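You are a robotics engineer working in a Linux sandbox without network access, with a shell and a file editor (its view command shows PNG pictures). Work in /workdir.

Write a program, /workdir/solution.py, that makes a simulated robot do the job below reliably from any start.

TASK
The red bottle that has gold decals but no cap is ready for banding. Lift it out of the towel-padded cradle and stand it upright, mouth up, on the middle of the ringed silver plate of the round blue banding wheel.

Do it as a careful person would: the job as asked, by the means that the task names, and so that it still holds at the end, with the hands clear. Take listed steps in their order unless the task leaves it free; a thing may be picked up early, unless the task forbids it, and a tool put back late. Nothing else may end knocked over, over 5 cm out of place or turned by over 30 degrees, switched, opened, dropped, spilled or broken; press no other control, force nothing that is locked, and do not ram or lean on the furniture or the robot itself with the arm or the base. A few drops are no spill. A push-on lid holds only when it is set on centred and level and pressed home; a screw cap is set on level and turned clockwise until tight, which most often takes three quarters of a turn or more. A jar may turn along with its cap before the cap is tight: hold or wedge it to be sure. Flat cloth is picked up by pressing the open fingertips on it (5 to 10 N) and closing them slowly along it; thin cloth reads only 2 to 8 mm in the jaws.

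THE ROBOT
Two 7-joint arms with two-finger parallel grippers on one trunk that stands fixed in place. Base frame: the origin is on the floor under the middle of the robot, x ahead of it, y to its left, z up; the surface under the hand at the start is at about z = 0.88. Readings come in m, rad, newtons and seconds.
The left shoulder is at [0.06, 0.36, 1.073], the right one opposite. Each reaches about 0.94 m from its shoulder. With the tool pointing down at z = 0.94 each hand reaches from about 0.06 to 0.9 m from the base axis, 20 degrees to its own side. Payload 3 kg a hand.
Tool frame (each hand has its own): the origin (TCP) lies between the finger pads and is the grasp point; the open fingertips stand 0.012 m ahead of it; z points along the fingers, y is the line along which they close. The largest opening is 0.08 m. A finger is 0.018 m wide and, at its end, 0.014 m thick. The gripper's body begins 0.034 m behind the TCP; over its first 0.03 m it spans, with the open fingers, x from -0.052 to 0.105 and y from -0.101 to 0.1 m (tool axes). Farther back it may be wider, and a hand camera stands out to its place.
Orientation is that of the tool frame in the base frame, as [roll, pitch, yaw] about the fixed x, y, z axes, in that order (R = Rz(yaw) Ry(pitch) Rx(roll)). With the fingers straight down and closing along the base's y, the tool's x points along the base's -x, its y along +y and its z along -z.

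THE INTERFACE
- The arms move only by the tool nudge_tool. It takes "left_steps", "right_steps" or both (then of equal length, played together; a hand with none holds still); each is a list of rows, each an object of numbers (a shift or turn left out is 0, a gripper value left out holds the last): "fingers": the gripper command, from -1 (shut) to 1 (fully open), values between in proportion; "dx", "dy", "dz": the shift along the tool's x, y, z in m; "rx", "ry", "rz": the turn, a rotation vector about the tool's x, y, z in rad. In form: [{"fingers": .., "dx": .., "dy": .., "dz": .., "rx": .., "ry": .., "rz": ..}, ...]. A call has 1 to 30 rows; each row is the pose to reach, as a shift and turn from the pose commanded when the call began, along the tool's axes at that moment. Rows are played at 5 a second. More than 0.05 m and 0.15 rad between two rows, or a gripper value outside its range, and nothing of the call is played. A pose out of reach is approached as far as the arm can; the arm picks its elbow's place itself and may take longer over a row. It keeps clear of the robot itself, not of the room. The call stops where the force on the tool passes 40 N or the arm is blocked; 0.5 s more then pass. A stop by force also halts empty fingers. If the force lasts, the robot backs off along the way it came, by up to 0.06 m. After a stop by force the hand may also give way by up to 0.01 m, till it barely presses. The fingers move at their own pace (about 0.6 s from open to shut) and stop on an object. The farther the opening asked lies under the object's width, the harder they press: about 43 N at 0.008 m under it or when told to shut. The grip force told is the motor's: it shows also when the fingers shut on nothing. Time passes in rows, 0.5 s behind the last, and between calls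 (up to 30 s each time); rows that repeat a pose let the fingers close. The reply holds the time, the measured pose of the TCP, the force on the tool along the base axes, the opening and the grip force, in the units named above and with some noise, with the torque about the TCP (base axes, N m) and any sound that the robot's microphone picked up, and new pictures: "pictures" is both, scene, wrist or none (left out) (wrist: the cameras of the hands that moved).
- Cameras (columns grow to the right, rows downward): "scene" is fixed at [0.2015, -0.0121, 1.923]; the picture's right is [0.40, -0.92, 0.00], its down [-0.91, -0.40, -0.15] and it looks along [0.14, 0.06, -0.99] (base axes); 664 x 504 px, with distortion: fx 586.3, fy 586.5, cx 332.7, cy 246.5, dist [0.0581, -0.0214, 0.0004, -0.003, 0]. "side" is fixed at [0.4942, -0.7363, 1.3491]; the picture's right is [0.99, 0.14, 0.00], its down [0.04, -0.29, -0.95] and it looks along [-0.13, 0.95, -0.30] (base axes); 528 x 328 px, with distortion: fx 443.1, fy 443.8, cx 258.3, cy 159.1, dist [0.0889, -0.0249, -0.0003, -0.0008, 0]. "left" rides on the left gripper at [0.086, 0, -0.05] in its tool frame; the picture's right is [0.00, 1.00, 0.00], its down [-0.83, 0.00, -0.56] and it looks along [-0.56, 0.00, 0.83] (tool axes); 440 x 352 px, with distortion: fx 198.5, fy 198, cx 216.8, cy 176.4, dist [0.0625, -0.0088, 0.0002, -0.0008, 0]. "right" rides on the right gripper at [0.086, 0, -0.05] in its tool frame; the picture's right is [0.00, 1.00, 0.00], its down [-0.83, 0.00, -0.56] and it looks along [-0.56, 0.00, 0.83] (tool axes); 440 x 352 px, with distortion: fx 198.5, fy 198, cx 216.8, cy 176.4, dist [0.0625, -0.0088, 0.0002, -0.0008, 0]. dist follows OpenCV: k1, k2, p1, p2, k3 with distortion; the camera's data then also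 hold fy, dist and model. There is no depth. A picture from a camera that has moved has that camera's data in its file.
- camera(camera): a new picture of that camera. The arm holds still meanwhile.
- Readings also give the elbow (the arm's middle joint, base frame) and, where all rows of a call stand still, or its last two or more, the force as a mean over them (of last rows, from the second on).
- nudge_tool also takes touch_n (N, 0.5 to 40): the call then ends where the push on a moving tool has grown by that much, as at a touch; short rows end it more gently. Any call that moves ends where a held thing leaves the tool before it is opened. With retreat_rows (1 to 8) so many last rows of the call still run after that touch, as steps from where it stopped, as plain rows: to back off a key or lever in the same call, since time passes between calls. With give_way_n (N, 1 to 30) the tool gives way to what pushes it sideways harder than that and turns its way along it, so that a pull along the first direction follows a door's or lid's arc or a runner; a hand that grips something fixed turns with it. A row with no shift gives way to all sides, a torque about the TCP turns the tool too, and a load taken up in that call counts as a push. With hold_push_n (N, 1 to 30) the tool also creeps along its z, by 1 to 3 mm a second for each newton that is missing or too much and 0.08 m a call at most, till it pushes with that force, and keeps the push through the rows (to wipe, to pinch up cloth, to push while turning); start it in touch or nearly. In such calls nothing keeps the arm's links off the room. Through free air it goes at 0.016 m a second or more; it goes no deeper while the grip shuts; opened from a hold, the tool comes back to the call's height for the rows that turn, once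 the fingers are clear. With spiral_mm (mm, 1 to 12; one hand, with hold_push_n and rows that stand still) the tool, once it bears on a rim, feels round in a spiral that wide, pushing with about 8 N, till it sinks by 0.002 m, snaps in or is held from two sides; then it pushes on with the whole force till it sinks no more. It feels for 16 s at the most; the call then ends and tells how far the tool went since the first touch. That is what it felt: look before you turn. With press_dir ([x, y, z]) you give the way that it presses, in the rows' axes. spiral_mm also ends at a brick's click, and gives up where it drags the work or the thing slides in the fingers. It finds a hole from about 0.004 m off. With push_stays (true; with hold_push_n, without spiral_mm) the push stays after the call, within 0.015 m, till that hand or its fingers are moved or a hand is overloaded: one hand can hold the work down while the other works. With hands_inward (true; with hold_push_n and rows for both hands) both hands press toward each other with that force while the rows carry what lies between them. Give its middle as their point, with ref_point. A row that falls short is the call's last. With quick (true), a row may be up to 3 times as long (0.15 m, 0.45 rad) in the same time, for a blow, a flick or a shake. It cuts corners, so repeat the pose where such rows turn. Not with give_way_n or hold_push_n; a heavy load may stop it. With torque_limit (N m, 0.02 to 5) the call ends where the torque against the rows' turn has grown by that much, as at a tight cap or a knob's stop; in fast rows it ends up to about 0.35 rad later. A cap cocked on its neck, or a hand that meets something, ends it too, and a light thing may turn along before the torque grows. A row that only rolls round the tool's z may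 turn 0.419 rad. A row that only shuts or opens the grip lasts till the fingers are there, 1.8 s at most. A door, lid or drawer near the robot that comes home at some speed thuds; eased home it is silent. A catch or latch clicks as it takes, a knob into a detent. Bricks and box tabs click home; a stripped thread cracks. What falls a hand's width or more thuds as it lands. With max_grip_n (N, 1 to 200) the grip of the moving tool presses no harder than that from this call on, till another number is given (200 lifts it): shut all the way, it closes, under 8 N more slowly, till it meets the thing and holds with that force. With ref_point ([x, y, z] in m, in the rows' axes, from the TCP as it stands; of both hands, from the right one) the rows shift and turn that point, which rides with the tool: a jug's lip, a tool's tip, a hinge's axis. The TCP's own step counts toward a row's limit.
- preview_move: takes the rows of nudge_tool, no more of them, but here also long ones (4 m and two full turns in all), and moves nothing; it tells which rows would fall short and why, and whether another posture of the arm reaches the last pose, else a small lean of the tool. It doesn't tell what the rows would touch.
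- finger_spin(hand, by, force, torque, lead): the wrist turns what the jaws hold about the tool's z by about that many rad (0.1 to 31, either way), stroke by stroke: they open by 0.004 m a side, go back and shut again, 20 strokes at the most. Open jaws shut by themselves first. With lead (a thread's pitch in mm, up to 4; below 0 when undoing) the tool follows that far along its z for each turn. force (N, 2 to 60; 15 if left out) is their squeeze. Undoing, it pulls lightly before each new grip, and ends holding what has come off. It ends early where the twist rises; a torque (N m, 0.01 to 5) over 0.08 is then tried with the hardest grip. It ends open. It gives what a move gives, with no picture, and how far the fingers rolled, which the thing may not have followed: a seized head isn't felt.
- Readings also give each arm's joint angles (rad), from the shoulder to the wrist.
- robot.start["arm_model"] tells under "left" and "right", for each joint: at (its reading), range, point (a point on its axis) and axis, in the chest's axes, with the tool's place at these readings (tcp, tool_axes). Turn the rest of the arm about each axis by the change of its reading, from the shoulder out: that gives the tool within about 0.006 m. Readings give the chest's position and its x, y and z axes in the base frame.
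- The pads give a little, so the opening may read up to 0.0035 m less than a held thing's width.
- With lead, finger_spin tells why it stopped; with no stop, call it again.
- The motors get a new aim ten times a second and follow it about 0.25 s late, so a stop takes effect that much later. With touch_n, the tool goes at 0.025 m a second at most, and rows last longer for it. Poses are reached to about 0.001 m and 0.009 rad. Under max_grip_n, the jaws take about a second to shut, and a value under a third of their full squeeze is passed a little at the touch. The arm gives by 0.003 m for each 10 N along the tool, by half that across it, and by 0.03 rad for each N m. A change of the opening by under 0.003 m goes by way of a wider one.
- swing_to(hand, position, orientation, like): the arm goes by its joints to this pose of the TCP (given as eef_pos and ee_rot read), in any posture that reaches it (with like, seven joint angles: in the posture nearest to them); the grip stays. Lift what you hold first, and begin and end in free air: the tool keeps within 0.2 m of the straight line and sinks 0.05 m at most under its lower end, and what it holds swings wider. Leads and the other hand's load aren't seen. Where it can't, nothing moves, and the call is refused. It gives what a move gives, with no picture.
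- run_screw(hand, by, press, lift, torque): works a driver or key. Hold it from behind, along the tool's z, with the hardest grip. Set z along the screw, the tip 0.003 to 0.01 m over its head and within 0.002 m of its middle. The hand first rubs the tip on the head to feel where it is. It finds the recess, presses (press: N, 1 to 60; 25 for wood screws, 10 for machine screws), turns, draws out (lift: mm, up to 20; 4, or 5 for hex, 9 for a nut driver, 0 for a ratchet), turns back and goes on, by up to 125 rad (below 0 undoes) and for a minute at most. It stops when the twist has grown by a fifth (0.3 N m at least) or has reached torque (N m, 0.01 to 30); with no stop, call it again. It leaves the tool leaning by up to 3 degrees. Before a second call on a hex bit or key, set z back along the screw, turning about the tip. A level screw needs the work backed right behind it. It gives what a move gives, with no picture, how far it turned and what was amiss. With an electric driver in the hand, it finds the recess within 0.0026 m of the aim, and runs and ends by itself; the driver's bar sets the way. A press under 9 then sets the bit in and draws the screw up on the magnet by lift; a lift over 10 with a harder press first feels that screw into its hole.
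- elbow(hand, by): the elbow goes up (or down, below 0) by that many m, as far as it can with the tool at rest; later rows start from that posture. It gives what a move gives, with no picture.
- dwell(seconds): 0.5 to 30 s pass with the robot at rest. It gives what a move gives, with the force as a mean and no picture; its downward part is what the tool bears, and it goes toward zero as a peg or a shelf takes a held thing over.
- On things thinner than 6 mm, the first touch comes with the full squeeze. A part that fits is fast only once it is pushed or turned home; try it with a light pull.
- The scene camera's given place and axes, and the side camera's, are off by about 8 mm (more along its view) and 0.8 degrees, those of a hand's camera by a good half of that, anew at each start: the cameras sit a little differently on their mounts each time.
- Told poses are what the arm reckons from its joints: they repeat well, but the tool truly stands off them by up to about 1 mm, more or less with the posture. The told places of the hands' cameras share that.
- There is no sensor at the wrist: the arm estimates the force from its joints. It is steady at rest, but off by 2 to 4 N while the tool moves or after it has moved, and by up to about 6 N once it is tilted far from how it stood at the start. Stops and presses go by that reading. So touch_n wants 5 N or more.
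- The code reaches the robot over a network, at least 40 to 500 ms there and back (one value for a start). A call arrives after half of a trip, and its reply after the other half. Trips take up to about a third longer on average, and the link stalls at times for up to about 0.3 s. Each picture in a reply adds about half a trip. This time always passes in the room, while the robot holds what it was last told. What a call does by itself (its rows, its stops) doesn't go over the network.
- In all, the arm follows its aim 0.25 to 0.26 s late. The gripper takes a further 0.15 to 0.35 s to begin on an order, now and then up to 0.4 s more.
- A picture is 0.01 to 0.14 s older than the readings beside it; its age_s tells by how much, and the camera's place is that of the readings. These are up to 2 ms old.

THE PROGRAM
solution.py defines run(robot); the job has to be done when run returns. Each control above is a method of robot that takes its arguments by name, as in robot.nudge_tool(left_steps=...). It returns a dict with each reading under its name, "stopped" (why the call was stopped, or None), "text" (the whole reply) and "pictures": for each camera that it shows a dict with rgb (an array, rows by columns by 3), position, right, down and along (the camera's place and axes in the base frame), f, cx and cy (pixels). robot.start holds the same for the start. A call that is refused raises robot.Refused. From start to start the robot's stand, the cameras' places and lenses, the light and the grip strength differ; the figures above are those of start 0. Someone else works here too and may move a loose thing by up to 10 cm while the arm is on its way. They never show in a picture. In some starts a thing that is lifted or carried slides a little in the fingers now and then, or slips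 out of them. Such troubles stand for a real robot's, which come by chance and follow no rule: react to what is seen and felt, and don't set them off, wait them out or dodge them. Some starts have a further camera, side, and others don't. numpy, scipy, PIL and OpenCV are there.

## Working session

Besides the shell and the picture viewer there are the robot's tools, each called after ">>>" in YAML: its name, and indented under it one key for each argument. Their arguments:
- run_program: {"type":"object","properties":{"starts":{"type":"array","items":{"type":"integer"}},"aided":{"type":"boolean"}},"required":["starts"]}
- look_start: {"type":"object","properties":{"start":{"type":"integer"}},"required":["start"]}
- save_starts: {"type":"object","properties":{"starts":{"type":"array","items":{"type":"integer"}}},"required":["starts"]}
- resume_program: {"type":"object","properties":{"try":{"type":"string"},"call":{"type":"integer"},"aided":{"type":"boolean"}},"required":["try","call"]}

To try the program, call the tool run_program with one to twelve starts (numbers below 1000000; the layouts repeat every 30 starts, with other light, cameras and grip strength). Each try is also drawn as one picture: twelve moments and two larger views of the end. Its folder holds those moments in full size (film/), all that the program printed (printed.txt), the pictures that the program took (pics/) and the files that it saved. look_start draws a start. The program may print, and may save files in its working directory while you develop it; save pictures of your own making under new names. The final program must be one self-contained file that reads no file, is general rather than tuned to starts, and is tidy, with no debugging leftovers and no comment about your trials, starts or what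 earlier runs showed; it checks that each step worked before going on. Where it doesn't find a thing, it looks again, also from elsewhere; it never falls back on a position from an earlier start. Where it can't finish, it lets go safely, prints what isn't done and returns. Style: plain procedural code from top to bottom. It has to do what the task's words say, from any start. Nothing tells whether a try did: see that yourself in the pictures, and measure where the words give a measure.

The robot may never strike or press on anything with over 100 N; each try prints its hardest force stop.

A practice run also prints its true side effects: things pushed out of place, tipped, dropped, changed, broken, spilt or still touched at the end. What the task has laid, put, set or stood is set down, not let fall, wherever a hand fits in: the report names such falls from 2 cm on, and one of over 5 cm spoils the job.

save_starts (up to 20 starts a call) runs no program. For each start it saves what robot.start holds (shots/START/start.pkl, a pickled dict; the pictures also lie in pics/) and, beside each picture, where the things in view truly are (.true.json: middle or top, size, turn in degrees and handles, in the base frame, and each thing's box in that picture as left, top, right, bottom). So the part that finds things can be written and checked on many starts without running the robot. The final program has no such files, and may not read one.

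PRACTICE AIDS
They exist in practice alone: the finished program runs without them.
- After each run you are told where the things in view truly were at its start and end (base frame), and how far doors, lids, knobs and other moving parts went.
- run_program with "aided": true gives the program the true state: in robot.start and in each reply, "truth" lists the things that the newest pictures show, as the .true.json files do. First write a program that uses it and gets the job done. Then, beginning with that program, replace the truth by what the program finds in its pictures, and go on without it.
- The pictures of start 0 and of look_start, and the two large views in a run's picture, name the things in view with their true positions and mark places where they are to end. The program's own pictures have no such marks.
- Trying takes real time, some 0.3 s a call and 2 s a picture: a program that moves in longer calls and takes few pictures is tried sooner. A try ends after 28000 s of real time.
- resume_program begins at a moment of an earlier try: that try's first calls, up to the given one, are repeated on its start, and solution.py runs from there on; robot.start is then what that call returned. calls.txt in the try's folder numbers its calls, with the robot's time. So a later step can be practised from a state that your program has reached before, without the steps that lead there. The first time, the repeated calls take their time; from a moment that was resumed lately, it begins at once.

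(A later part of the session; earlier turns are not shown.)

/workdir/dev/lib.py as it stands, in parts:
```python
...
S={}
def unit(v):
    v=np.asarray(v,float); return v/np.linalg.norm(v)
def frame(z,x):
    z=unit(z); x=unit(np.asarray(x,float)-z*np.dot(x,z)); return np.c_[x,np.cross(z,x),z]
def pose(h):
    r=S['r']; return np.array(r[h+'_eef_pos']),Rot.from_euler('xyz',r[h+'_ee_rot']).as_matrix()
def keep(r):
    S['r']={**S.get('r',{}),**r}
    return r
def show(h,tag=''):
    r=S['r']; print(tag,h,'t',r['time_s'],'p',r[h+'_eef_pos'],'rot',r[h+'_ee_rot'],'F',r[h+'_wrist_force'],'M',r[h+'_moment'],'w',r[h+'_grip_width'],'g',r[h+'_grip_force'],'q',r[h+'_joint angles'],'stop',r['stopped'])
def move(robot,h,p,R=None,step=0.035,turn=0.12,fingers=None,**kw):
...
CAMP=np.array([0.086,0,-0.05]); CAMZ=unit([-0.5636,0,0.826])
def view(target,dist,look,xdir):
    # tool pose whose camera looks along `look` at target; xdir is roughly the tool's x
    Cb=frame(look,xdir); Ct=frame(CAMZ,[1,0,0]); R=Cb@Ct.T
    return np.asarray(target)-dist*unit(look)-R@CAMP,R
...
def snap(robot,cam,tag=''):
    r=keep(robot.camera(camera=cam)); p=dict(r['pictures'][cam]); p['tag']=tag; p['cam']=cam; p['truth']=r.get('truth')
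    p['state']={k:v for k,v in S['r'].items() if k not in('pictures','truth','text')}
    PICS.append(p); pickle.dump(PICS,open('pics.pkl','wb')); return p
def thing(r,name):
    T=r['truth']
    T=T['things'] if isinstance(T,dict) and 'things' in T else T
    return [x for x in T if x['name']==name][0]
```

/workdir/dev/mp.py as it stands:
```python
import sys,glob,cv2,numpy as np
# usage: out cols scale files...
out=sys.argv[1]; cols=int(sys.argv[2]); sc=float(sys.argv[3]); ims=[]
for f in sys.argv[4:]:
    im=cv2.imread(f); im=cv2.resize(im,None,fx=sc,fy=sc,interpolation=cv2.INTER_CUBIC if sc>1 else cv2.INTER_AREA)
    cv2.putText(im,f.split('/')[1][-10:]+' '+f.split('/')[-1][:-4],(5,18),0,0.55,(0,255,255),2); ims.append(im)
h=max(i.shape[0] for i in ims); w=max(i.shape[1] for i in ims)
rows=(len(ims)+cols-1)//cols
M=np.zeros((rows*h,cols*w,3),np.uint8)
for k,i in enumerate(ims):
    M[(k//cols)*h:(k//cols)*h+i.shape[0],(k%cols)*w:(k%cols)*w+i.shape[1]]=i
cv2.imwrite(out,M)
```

View /workdir/dev/v.png

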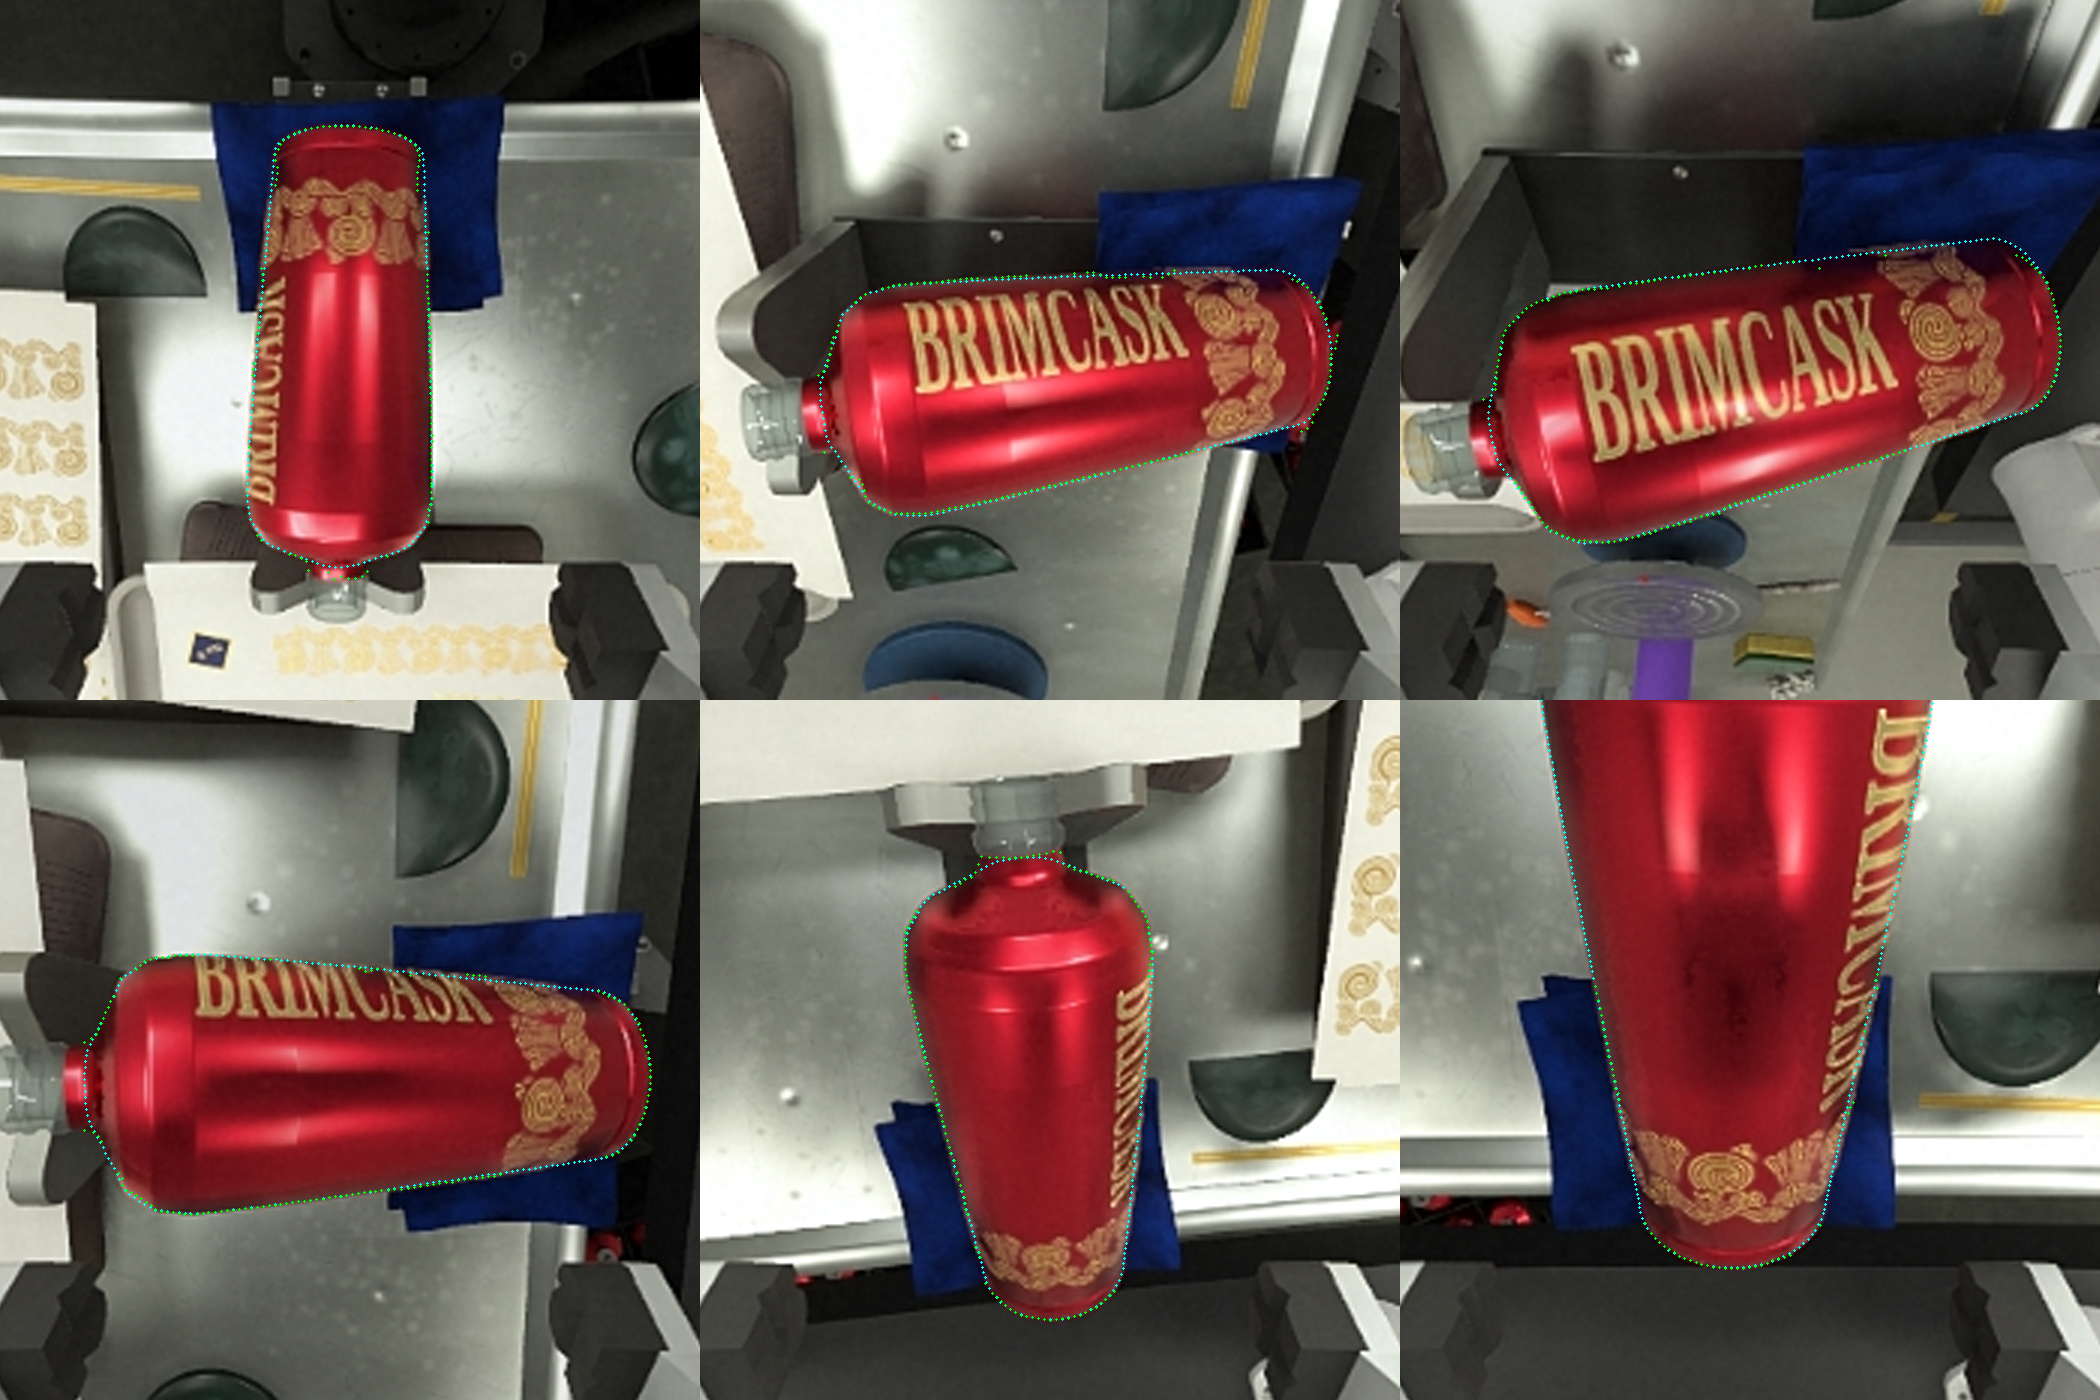

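```bash
cd /workdir; cat > dev/e2.py <<'E'
def tb(r,tag=''):
    try: print('   truth',tag,{k:v for k,v in thing(r,'decorated bottle').items() if k in('centre','tilt','yaw')},thing(r,'banding wheel')['top'])
    except Exception as e: print('   no truth',tag)
def hold(robot,h,n,f,**kw):
    return keep(robot.nudge_tool(**{h+'_steps':[{'fingers':f}]*n},**kw))
def run(robot):
    keep(robot.start); h='right'
    c=np.array(thing(robot.start,'decorated bottle')['centre']); w=np.array(thing(robot.start,'banding wheel')['top'])
    e,y=np.radians([16.6,-1.7]); a=np.array([np.cos(e)*np.cos(y),np.cos(e)*np.sin(y),np.sin(e)]); G=frame([0,0,-1],[1,0,0]); n=unit(np.array([0,0,1])-a*a[2]); G=frame(-n,a)
    p,R=view(c+[0,0,0.02],0.26,[0,-0.9,-0.35],[0,0,1]); move(robot,'left',p+[0,0,0.1],frame([0,0,-1],[0,1,0])); move(robot,'left',p,R); show('left')
    move(robot,h,c+[0,0,0.2],frame([0,0,-1],[0,-1,0]))
    hg=0.06; g=c+(hg-0.102)*a
    move(robot,h,g+0.08*n,G); show(h); snap(robot,'left','pre')
    move(robot,h,g+0.02*n,G,step=0.015,touch_n=8); show(h); snap(robot,'left','pre'); snap(robot,h,'pre')
    move(robot,h,g-0.006*n,G,step=0.002,touch_n=6); show(h,'touch'); print('depth',(pose(h)[0]-g)@n); tb(snap(robot,'left','touch'))
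    d=(pose(h)[0]-g)@n+0.002
    move(robot,h,g+d*n,G); keep(robot.dwell(seconds=1)); show(h,'open')
    hold(robot,h,1,-1); show(h,'shut'); tb(snap(robot,'left','shut')); snap(robot,h,'shut')
    move(robot,h,g+d*n+[0,0,0.04],G,step=0.01); keep(robot.dwell(seconds=1)); show(h,'lift'); tb(snap(robot,'left','lift')); snap(robot,h,'lift')
    move(robot,'left',pose('left')[0]+[0,0.1,0.2]);
    p,R=view(w+[0,0,0.1],0.30,[-0.3,-0.7,-0.6],[0,0,1]); move(robot,'left',p,R); show('left')
    U=frame([1,0,0],[0,0,1])
    move(robot,h,g+[0,0,0.10],G,step=0.02); move(robot,h,g+[0.03,0.1,0.13],U,step=0.02,turn=0.08); show(h,'up'); tb(snap(robot,'left','up'))
    t=w+[0,0,hg]-d*U[:,2]
    move(robot,h,t+[0,0,0.03],U,step=0.02); keep(robot.dwell(seconds=1)); show(h,'over'); tb(snap(robot,'left','over')); snap(robot,h,'over'); snap(robot,'side','over'); snap(robot,'scene','over')
    move(robot,h,t-[0,0,0.01],U,step=0.002,touch_n=6); show(h,'down'); keep(robot.dwell(seconds=1)); show(h); tb(snap(robot,'left','down'))
    hold(robot,h,3,1); show(h,'open')
    move(robot,h,pose(h)[0]-0.07*U[:,2],U,step=0.01); show(h,'back'); tb(snap(robot,'left','end')); snap(robot,h,'end')
    move(robot,h,pose(h)[0]+[0,-0.1,0.15],U)
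E
cat dev/lib.py dev/e2.py > solution.py
```

```text
(no output)
```

>>> run_program:
  starts: [1]
  aided: true

```text
start 1: the program ran to its end; ended at 71 s after 38 calls; force stops 0; side effects: none; picture: runs/005_start1/film.png
truly, at the start (base frame, m): decorated bottle middle [0.426, -0.107, 0.97], turned -65.0 degrees; banding wheel top [0.5, 0.25, 0.943], turned -90.0 degrees; lid middle [0.525, 0.515, 1.09], turned -90.0 degrees; lid middle [0.635, 0.575, 1.083], turned -90.0 degrees; seal decal middle [0.65, -0.16, 0.936], its own corners [[0.63, -0.146, 0.936], [0.636, -0.18, 0.936], [0.67, -0.174, 0.937], [0.664, -0.14, 0.936]], 100% lying open; seal decal middle [0.652, -0.105, 0.936], its own corners [[0.64, -0.085, 0.937], [0.631, -0.118, 0.937], [0.664, -0.126, 0.936], [0.673, -0.093, 0.936]], 100% lying open; seal decal middle [0.71, -0.189, 0.936], its own corners [[0.695, -0.17, 0.937], [0.691, -0.204, 0.936], [0.725, -0.208, 0.937], [0.729, -0.174, 0.937]], 100% lying open; white tray liner middle [0.678, -0.078, 0.937], its own corners [[0.534, 0.057, 0.945], [0.534, -0.213, 0.946], [0.823, -0.213, 0.936], [0.823, 0.057, 0.936]], 100% lying open; seal decal middle [0.598, -0.184, 0.936], its own corners [[0.575, -0.178, 0.937], [0.592, -0.207, 0.936], [0.621, -0.19, 0.937], [0.604, -0.161, 0.936]], 100% lying open; drinking flask middle [0.525, 0.515, 0.989], turned -90.0 degrees; decal tray middle [0.691, -0.078, 0.938], turned -90.0 degrees; seal decal middle [0.76, -0.188, 0.936], its own corners [[0.741, -0.174, 0.937], [0.746, -0.208, 0.936], [0.779, -0.202, 0.937], [0.774, -0.169, 0.936]], 100% lying open; pink tub middle [0.64, -0.178, 0.906], turned -101.0 degrees; band decal middle [0.597, -0.06, 0.936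], its own corners [[0.577, 0.027, 0.937], [0.581, -0.149, 0.937], [0.617, -0.148, 0.937], [0.613, 0.028, 0.937]], 100% lying open; name decal sheet middle [0.752, -0.055, 0.937], its own corners [[0.681, 0.047, 0.937], [0.688, -0.162, 0.937], [0.823, -0.158, 0.937], [0.816, 0.052, 0.936]], 100% lying open; name decal middle [0.645, -0.01, 0.936], its own corners [[0.626, -0.054, 0.936], [0.658, -0.056, 0.937], [0.664, 0.034, 0.936], [0.632, 0.036, 0.936]], 100% lying open
truly, at the end (base frame, m): decorated bottle middle [0.501, 0.25, 1.045], turned -32.0 degrees; lid middle [0.525, 0.515, 1.09], turned -90.0 degrees; banding wheel plate middle [0.5, 0.25, 0.938], turned to 0.6 degrees (shut 0.0, open 360.0); large rubber squeegee middle [0.499, 0.099, 0.883], turned -76.0 degrees; banding wheel middle [0.5, 0.25, 0.9], turned -90.0 degrees; drinking flask middle [0.525, 0.515, 0.989], turned -90.0 degrees; lid middle [0.635, 0.575, 1.083], turned -90.0 degrees; bottle swab middle [0.506, 0.399, 0.886], turned 15.0 degrees; band decal middle [0.597, -0.06, 0.936], its own corners [[0.577, 0.027, 0.937], [0.581, -0.149, 0.937], [0.617, -0.148, 0.937], [0.613, 0.028, 0.937]], 100% lying open; name decal middle [0.645, -0.01, 0.936], its own corners [[0.626, -0.054, 0.936], [0.658, -0.056, 0.937], [0.664, 0.034, 0.936], [0.632, 0.036, 0.936]], 100% lying open; blue towel middle [0.355, -0.097, 0.914], its own corners [[0.403, -0.034, 0.905], [0.405, -0.162, 0.914], [0.402, -0.155, 0.923], [0.395, -0.025, 0.911]], 51% lying open; wipe sachet middle [0.569, 0.456, 0.882]; water bottle middle [0.635, 0.575, 0.984], turned -90.0 degrees; grey tub middle [0.676, -0.034, 0.906], turned -90.0 degrees; white tray liner middle [0.678, -0.078, 0.937], its own corners [[0.534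, 0.057, 0.945], [0.534, -0.213, 0.946], [0.823, -0.213, 0.936], [0.823, 0.057, 0.936]], 100% lying open; seal decal middle [0.652, -0.105, 0.936], its own corners [[0.64, -0.085, 0.937], [0.631, -0.118, 0.937], [0.664, -0.126, 0.936], [0.673, -0.093, 0.936]], 100% lying open
truly, parts that move: banding wheel plate turns from 0 (shut) to 360 (open) degrees: -0 at the start, -0 to 0.6 on the way, 0.6 at the end
5.0, 'tilt': 73} [0.5, 0.25, 0.943]
open right t 29.7 p [0.3849, -0.1056, 0.9619] rot [3.136, -0.283, -0.028] F [0.1, -2.2, 0.2] M [0.27, 0.1, 0.15] w 0.08 g 0.0 q [0.613, -0.302, 0.075, 2.777, -0.365, 0.48, -2.117] stop None
shut right t 31.8 p [0.3849, -0.1057, 0.9619] rot [3.136, -0.283, -0.026] F [0.1, -2.2, 0.1] M [0.26, 0.14, 0.13] w 0.0737 g 25.2 q [0.613, -0.302, 0.075, 2.777, -0.365, 0.482, -2.117] stop None
   truth  {'centre': [0.426, -0.107, 0.97], 'yaw': -66.0, 'tilt': 73} [0.5, 0.25, 0.943]
lift right t 36.9 p [0.3848, -0.1059, 1.0019] rot [-3.136, -0.294, -0.038] F [0.8, -0.3, -4.7] M [0.12, 0.27, -0.01] w 0.0737 g 25.0 q [0.648, -0.405, 0.058, 2.752, -0.307, 0.595, -2.164] stop None
   truth  {'centre': [0.427, -0.107, 1.005], 'yaw': -77.0, 'tilt': 81} [0.5, 0.25, 0.943]
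 left t 43.1 p [0.4957, 0.2858, 1.2013] rot [1.585, -1.073, 0.283] F [1.0, 0.3, 0.4] M [-0.24, -0.25, -0.34] w 0.08 g 0.1 q [1.325, -1.724, -1.312, 2.667, -0.356, 0.496, -3.644] stop None
up right t 49.0 p [0.4155, -0.0052, 1.0877] rot [0.782, -1.566, 2.356] F [1.3, 1.6, -5.8] M [0.13, -0.06, -0.12] w 0.0737 g 25.2 q [-0.244, -0.621, 1.262, 2.585, -1.717, 0.759, -0.52] stop None
   truth  {'centre': [0.424, -0.005, 1.129], 'yaw': -31.0, 'tilt': 8} [0.5, 0.25, 0.943]
over right t 55.2 p [0.4953, 0.2493, 1.0314] rot [2.403, -1.565, 0.738] F [0.2, 1.4, -5.0] M [0.24, 0.02, -0.26] w 0.0748 g 25.6 q [-1.218, -0.913, 2.126, 1.684, -1.288, 0.773, -0.817] stop None
   truth  {'centre': [0.506, 0.249, 1.066], 'yaw': -31.0, 'tilt': 10} [0.5, 0.25, 0.943]
down right t 60.9 p [0.4955, 0.2502, 1.015] rot [2.393, -1.565, 0.75] F [0.0, 1.0, -2.4] M [0.15, 0.28, -0.09] w 0.0748 g 25.3 q [-1.227, -0.946, 2.133, 1.676, -1.276, 0.77, -0.798] stop stopped in row 11 (right hand): the force on the tool changed by as much as was asked; the commanded pose now lies on the row's line, as far along as the tool got
 right t 62.8 p [0.4956, 0.2503, 1.0152] rot [2.407, -1.565, 0.735] F [0.1, 1.0, -2.9] M [0.17, 0.25, -0.09] w 0.0748 g 24.8 q [-1.227, -0.946, 2.133, 1.674, -1.276, 0.77, -0.798] stop None
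   no truth 
open right t 65.2 p [0.4956, 0.2502, 1.0151] rot [-1.887, -1.568, -1.255] F [1.1, 0.9, 0.1] M [0.13, 0.02, -0.1] w 0.08 g 0.0 q [-1.225, -0.949, 2.131, 1.674, -1.276, 0.77, -0.787] stop None
back right t 67.7 p [0.4255, 0.2503, 1.015] rot [2.471, -1.566, 0.675] F [2.1, 1.8, -0.7] M [0.2, -0.13, -0.27] w 0.08 g 0.0 q [-1.068, -0.88, 2.131, 1.789, -1.255, 0.864, -0.794] stop None
   no truth
```

```bash
cd /workdir; head -12 runs/005_start1/printed.txt | cut -c1-260; python3 dev/mp.py dev/v.png 4 1.1 $(ls runs/005_start1/pics/*.png | grep -v 000_ | grep -v scene)
```

```text
 left t 10.3 p [0.4251, 0.0671, 1.052] rot [1.834, -0.689, 0.696] F [-0.4, 0.1, 0.1] M [-0.13, -0.12, 0.06] w 0.08 g 0.0 q [1.822, -1.419, -1.496, 2.817, -2.854, 0.785, -0.74] stop None
 right t 17.7 p [0.362, -0.1051, 1.0354] rot [3.138, -0.288, -0.027] F [2.0, -0.8, -0.9] M [0.17, 0.23, 0.07] w 0.08 g 0.0 q [0.691, -0.525, 0.07, 2.749, -0.255, 0.728, -2.185] stop None
 right t 21.7 p [0.3803, -0.1055, 0.9769] rot [-3.136, -0.288, -0.032] F [2.4, -0.8, 0.4] M [0.05, 0.27, 0.03] w 0.08 g 0.1 q [0.632, -0.356, 0.07, 2.784, -0.335, 0.518, -2.135] stop None
touch right t 26.2 p [0.385, -0.1055, 0.9601] rot [-3.14, -0.295, -0.03] F [-2.3, -1.9, 2.5] M [0.2, 0.05, 0.05] w 0.08 g 0.1 q [0.604, -0.3, 0.082, 2.784, -0.382, 0.459, -2.101] stop stopped in row 12 (right hand): the force on the tool changed by as much as 
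depth 0.002233387071057758
   truth  {'centre': [0.426, -0.107, 0.97], 'yaw': -65.0, 'tilt': 73} [0.5, 0.25, 0.943]
open right t 29.7 p [0.3849, -0.1056, 0.9619] rot [3.136, -0.283, -0.028] F [0.1, -2.2, 0.2] M [0.27, 0.1, 0.15] w 0.08 g 0.0 q [0.613, -0.302, 0.075, 2.777, -0.365, 0.48, -2.117] stop None
shut right t 31.8 p [0.3849, -0.1057, 0.9619] rot [3.136, -0.283, -0.026] F [0.1, -2.2, 0.1] M [0.26, 0.14, 0.13] w 0.0737 g 25.2 q [0.613, -0.302, 0.075, 2.777, -0.365, 0.482, -2.117] stop None
   truth  {'centre': [0.426, -0.107, 0.97], 'yaw': -66.0, 'tilt': 73} [0.5, 0.25, 0.943]
lift right t 36.9 p [0.3848, -0.1059, 1.0019] rot [-3.136, -0.294, -0.038] F [0.8, -0.3, -4.7] M [0.12, 0.27, -0.01] w 0.0737 g 25.0 q [0.648, -0.405, 0.058, 2.752, -0.307, 0.595, -2.164] stop None
   truth  {'centre': [0.427, -0.107, 1.005], 'yaw': -77.0, 'tilt': 81} [0.5, 0.25, 0.943]
 left t 43.1 p [0.4957, 0.2858, 1.2013] rot [1.585, -1.073, 0.283] F [1.0, 0.3, 0.4] M [-0.24, -0.25, -0.34] w 0.08 g 0.1 q [1.325, -1.724, -1.312, 2.667, -0.356, 0.496, -3.644] stop None
```

View /workdir/dev/v.png

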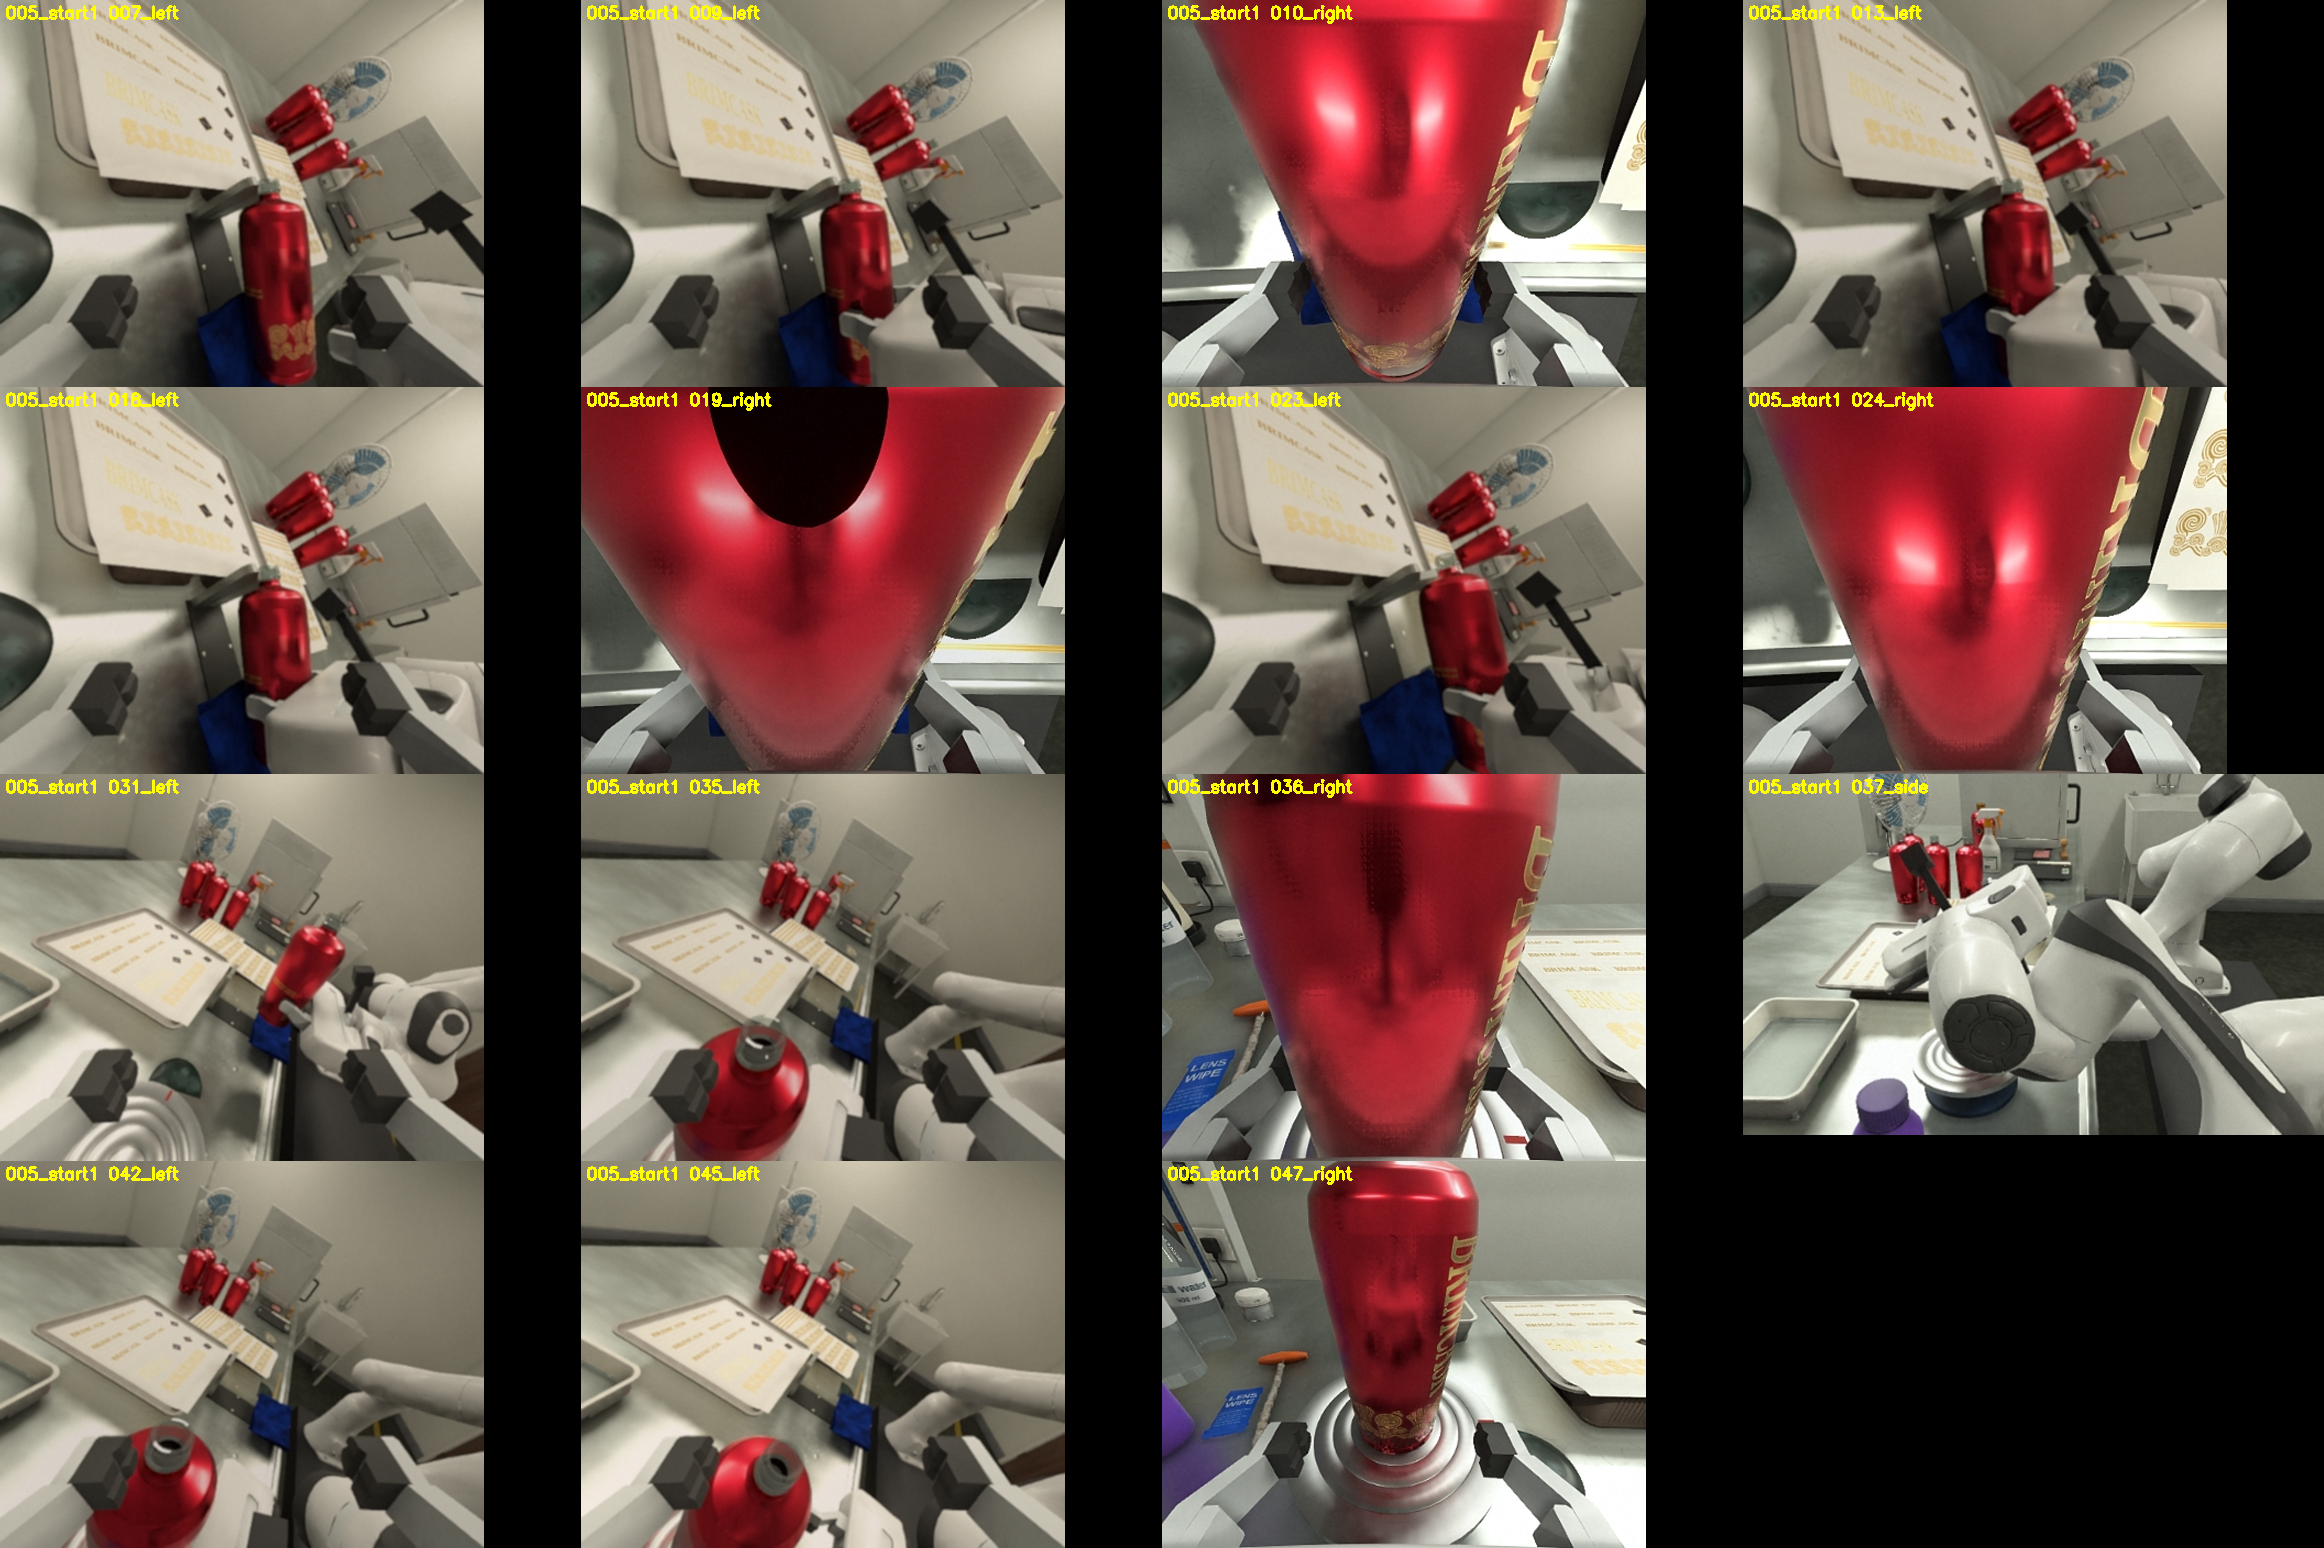

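```bash
cd /workdir; cat > dev/e3.py <<'E'
LOG=[]
def tb(tag=''):
    r=S['r']; p,R=pose('right'); o=[tag,r['time_s'],'w',r['right_grip_width'],'g',r['right_grip_force'],'F',r['right_wrist_force'],'M',r['right_moment']]
    for x in r['truth']:
        if x['name']=='decorated bottle': o+=['c',x['centre'],'rel',np.round(R.T@(np.array(x['centre'])-p),4),'tilt',x['tilt']]
        if x['name']=='banding wheel' and 'top' in x: o+=['wh',x['top']]; S['w']=np.array(x['top'])
    o+=[r['stopped']]
    if 'sound' in r['text'] or 'hear' in r['text']: o+=[r['text'][-300:]]
    open('log.txt','a').write(' '.join(map(str,o))+'\n')
def hold(robot,h,n,f,**kw):
    return keep(robot.nudge_tool(**{h+'_steps':[{'fingers':f}]*n},**kw))
def down(yaw): return frame([0,0,-1],[np.cos(yaw),np.sin(yaw),0])
def hover(t,dist,R): return t-dist*(R@CAMZ)-R@CAMP
def run(robot):
    keep(robot.start); h='right'; tb('start'); w=S['w']
    c=np.array(thing(robot.start,'decorated bottle')['centre'])
    move(robot,'left',hover(w,0.33,down(np.pi)),down(np.pi)); snap(robot,'left','L1'); tb('L1')
    p,R=view(w,0.31,[0,0,-1],[-1,0,0]); move(robot,'left',p,R); snap(robot,'left','L2'); tb('L2')
    move(robot,'left',hover(w,0.40,down(np.pi/2)),down(np.pi/2)); snap(robot,'left','L3'); tb('L3')
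    move(robot,h,hover(c,0.28,down(3.6)),down(3.6)); snap(robot,h,'R1'); tb('R1')
    move(robot,h,hover(c,0.24,down(4.9)),down(4.9)); snap(robot,h,'R2'); tb('R2')
    c=np.array(thing(S['r'],'decorated bottle')['centre'])
    e,y=np.radians([16.6,-1.7]); a=np.array([np.cos(e)*np.cos(y),np.cos(e)*np.sin(y),np.sin(e)]); n=unit(np.array([0,0,1])-a*a[2]); G=frame(-n,a)
    hg=0.08; g=c+(hg-0.102)*a
    move(robot,h,g+0.11*n,G); snap(robot,h,'R3'); tb('R3')
    move(robot,h,g+0.04*n,G,step=0.02); snap(robot,h,'R4'); tb('R4')
    d=0.005
    move(robot,h,g+d*n,G,step=0.004,touch_n=10); tb('in')
    hold(robot,h,1,-1); tb('shut'); snap(robot,h,'shut')
    for z in (0.02,0.05,0.09):
        move(robot,h,g+d*n+[0,0,z],G,step=0.01); tb('lift')
    snap(robot,h,'lift')
    U=frame([1,0,0],[0,0,1])
    move(robot,h,g+[0,0.05,0.11],U,step=0.02,turn=0.08); tb('up'); snap(robot,h,'up'); snap(robot,'left','up'); tb('up')
    p=pose(h)[0]
    for k in (1,2,3):
        t=S['w']+[0,0,hg]-d*U[:,2]
        move(robot,h,p+(t+[0,0,0.035]-p)*k/3,U,step=0.02); tb('carry')
    snap(robot,'left','over'); snap(robot,h,'over'); snap(robot,'scene','over'); tb('over')
    if S['r']['right_grip_width']<0.06: return
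    move(robot,h,t-[0,0,0.01],U,step=0.003,touch_n=8); tb('down'); keep(robot.dwell(seconds=0.6)); tb('down'); snap(robot,'left','down')
    hold(robot,h,3,1); tb('open')
    move(robot,h,pose(h)[0]-0.08*U[:,2],U,step=0.01); snap(robot,'left','end'); snap(robot,h,'end'); tb('end')
E
cat dev/lib.py dev/e3.py > solution.py
```

```text
(no output)
```

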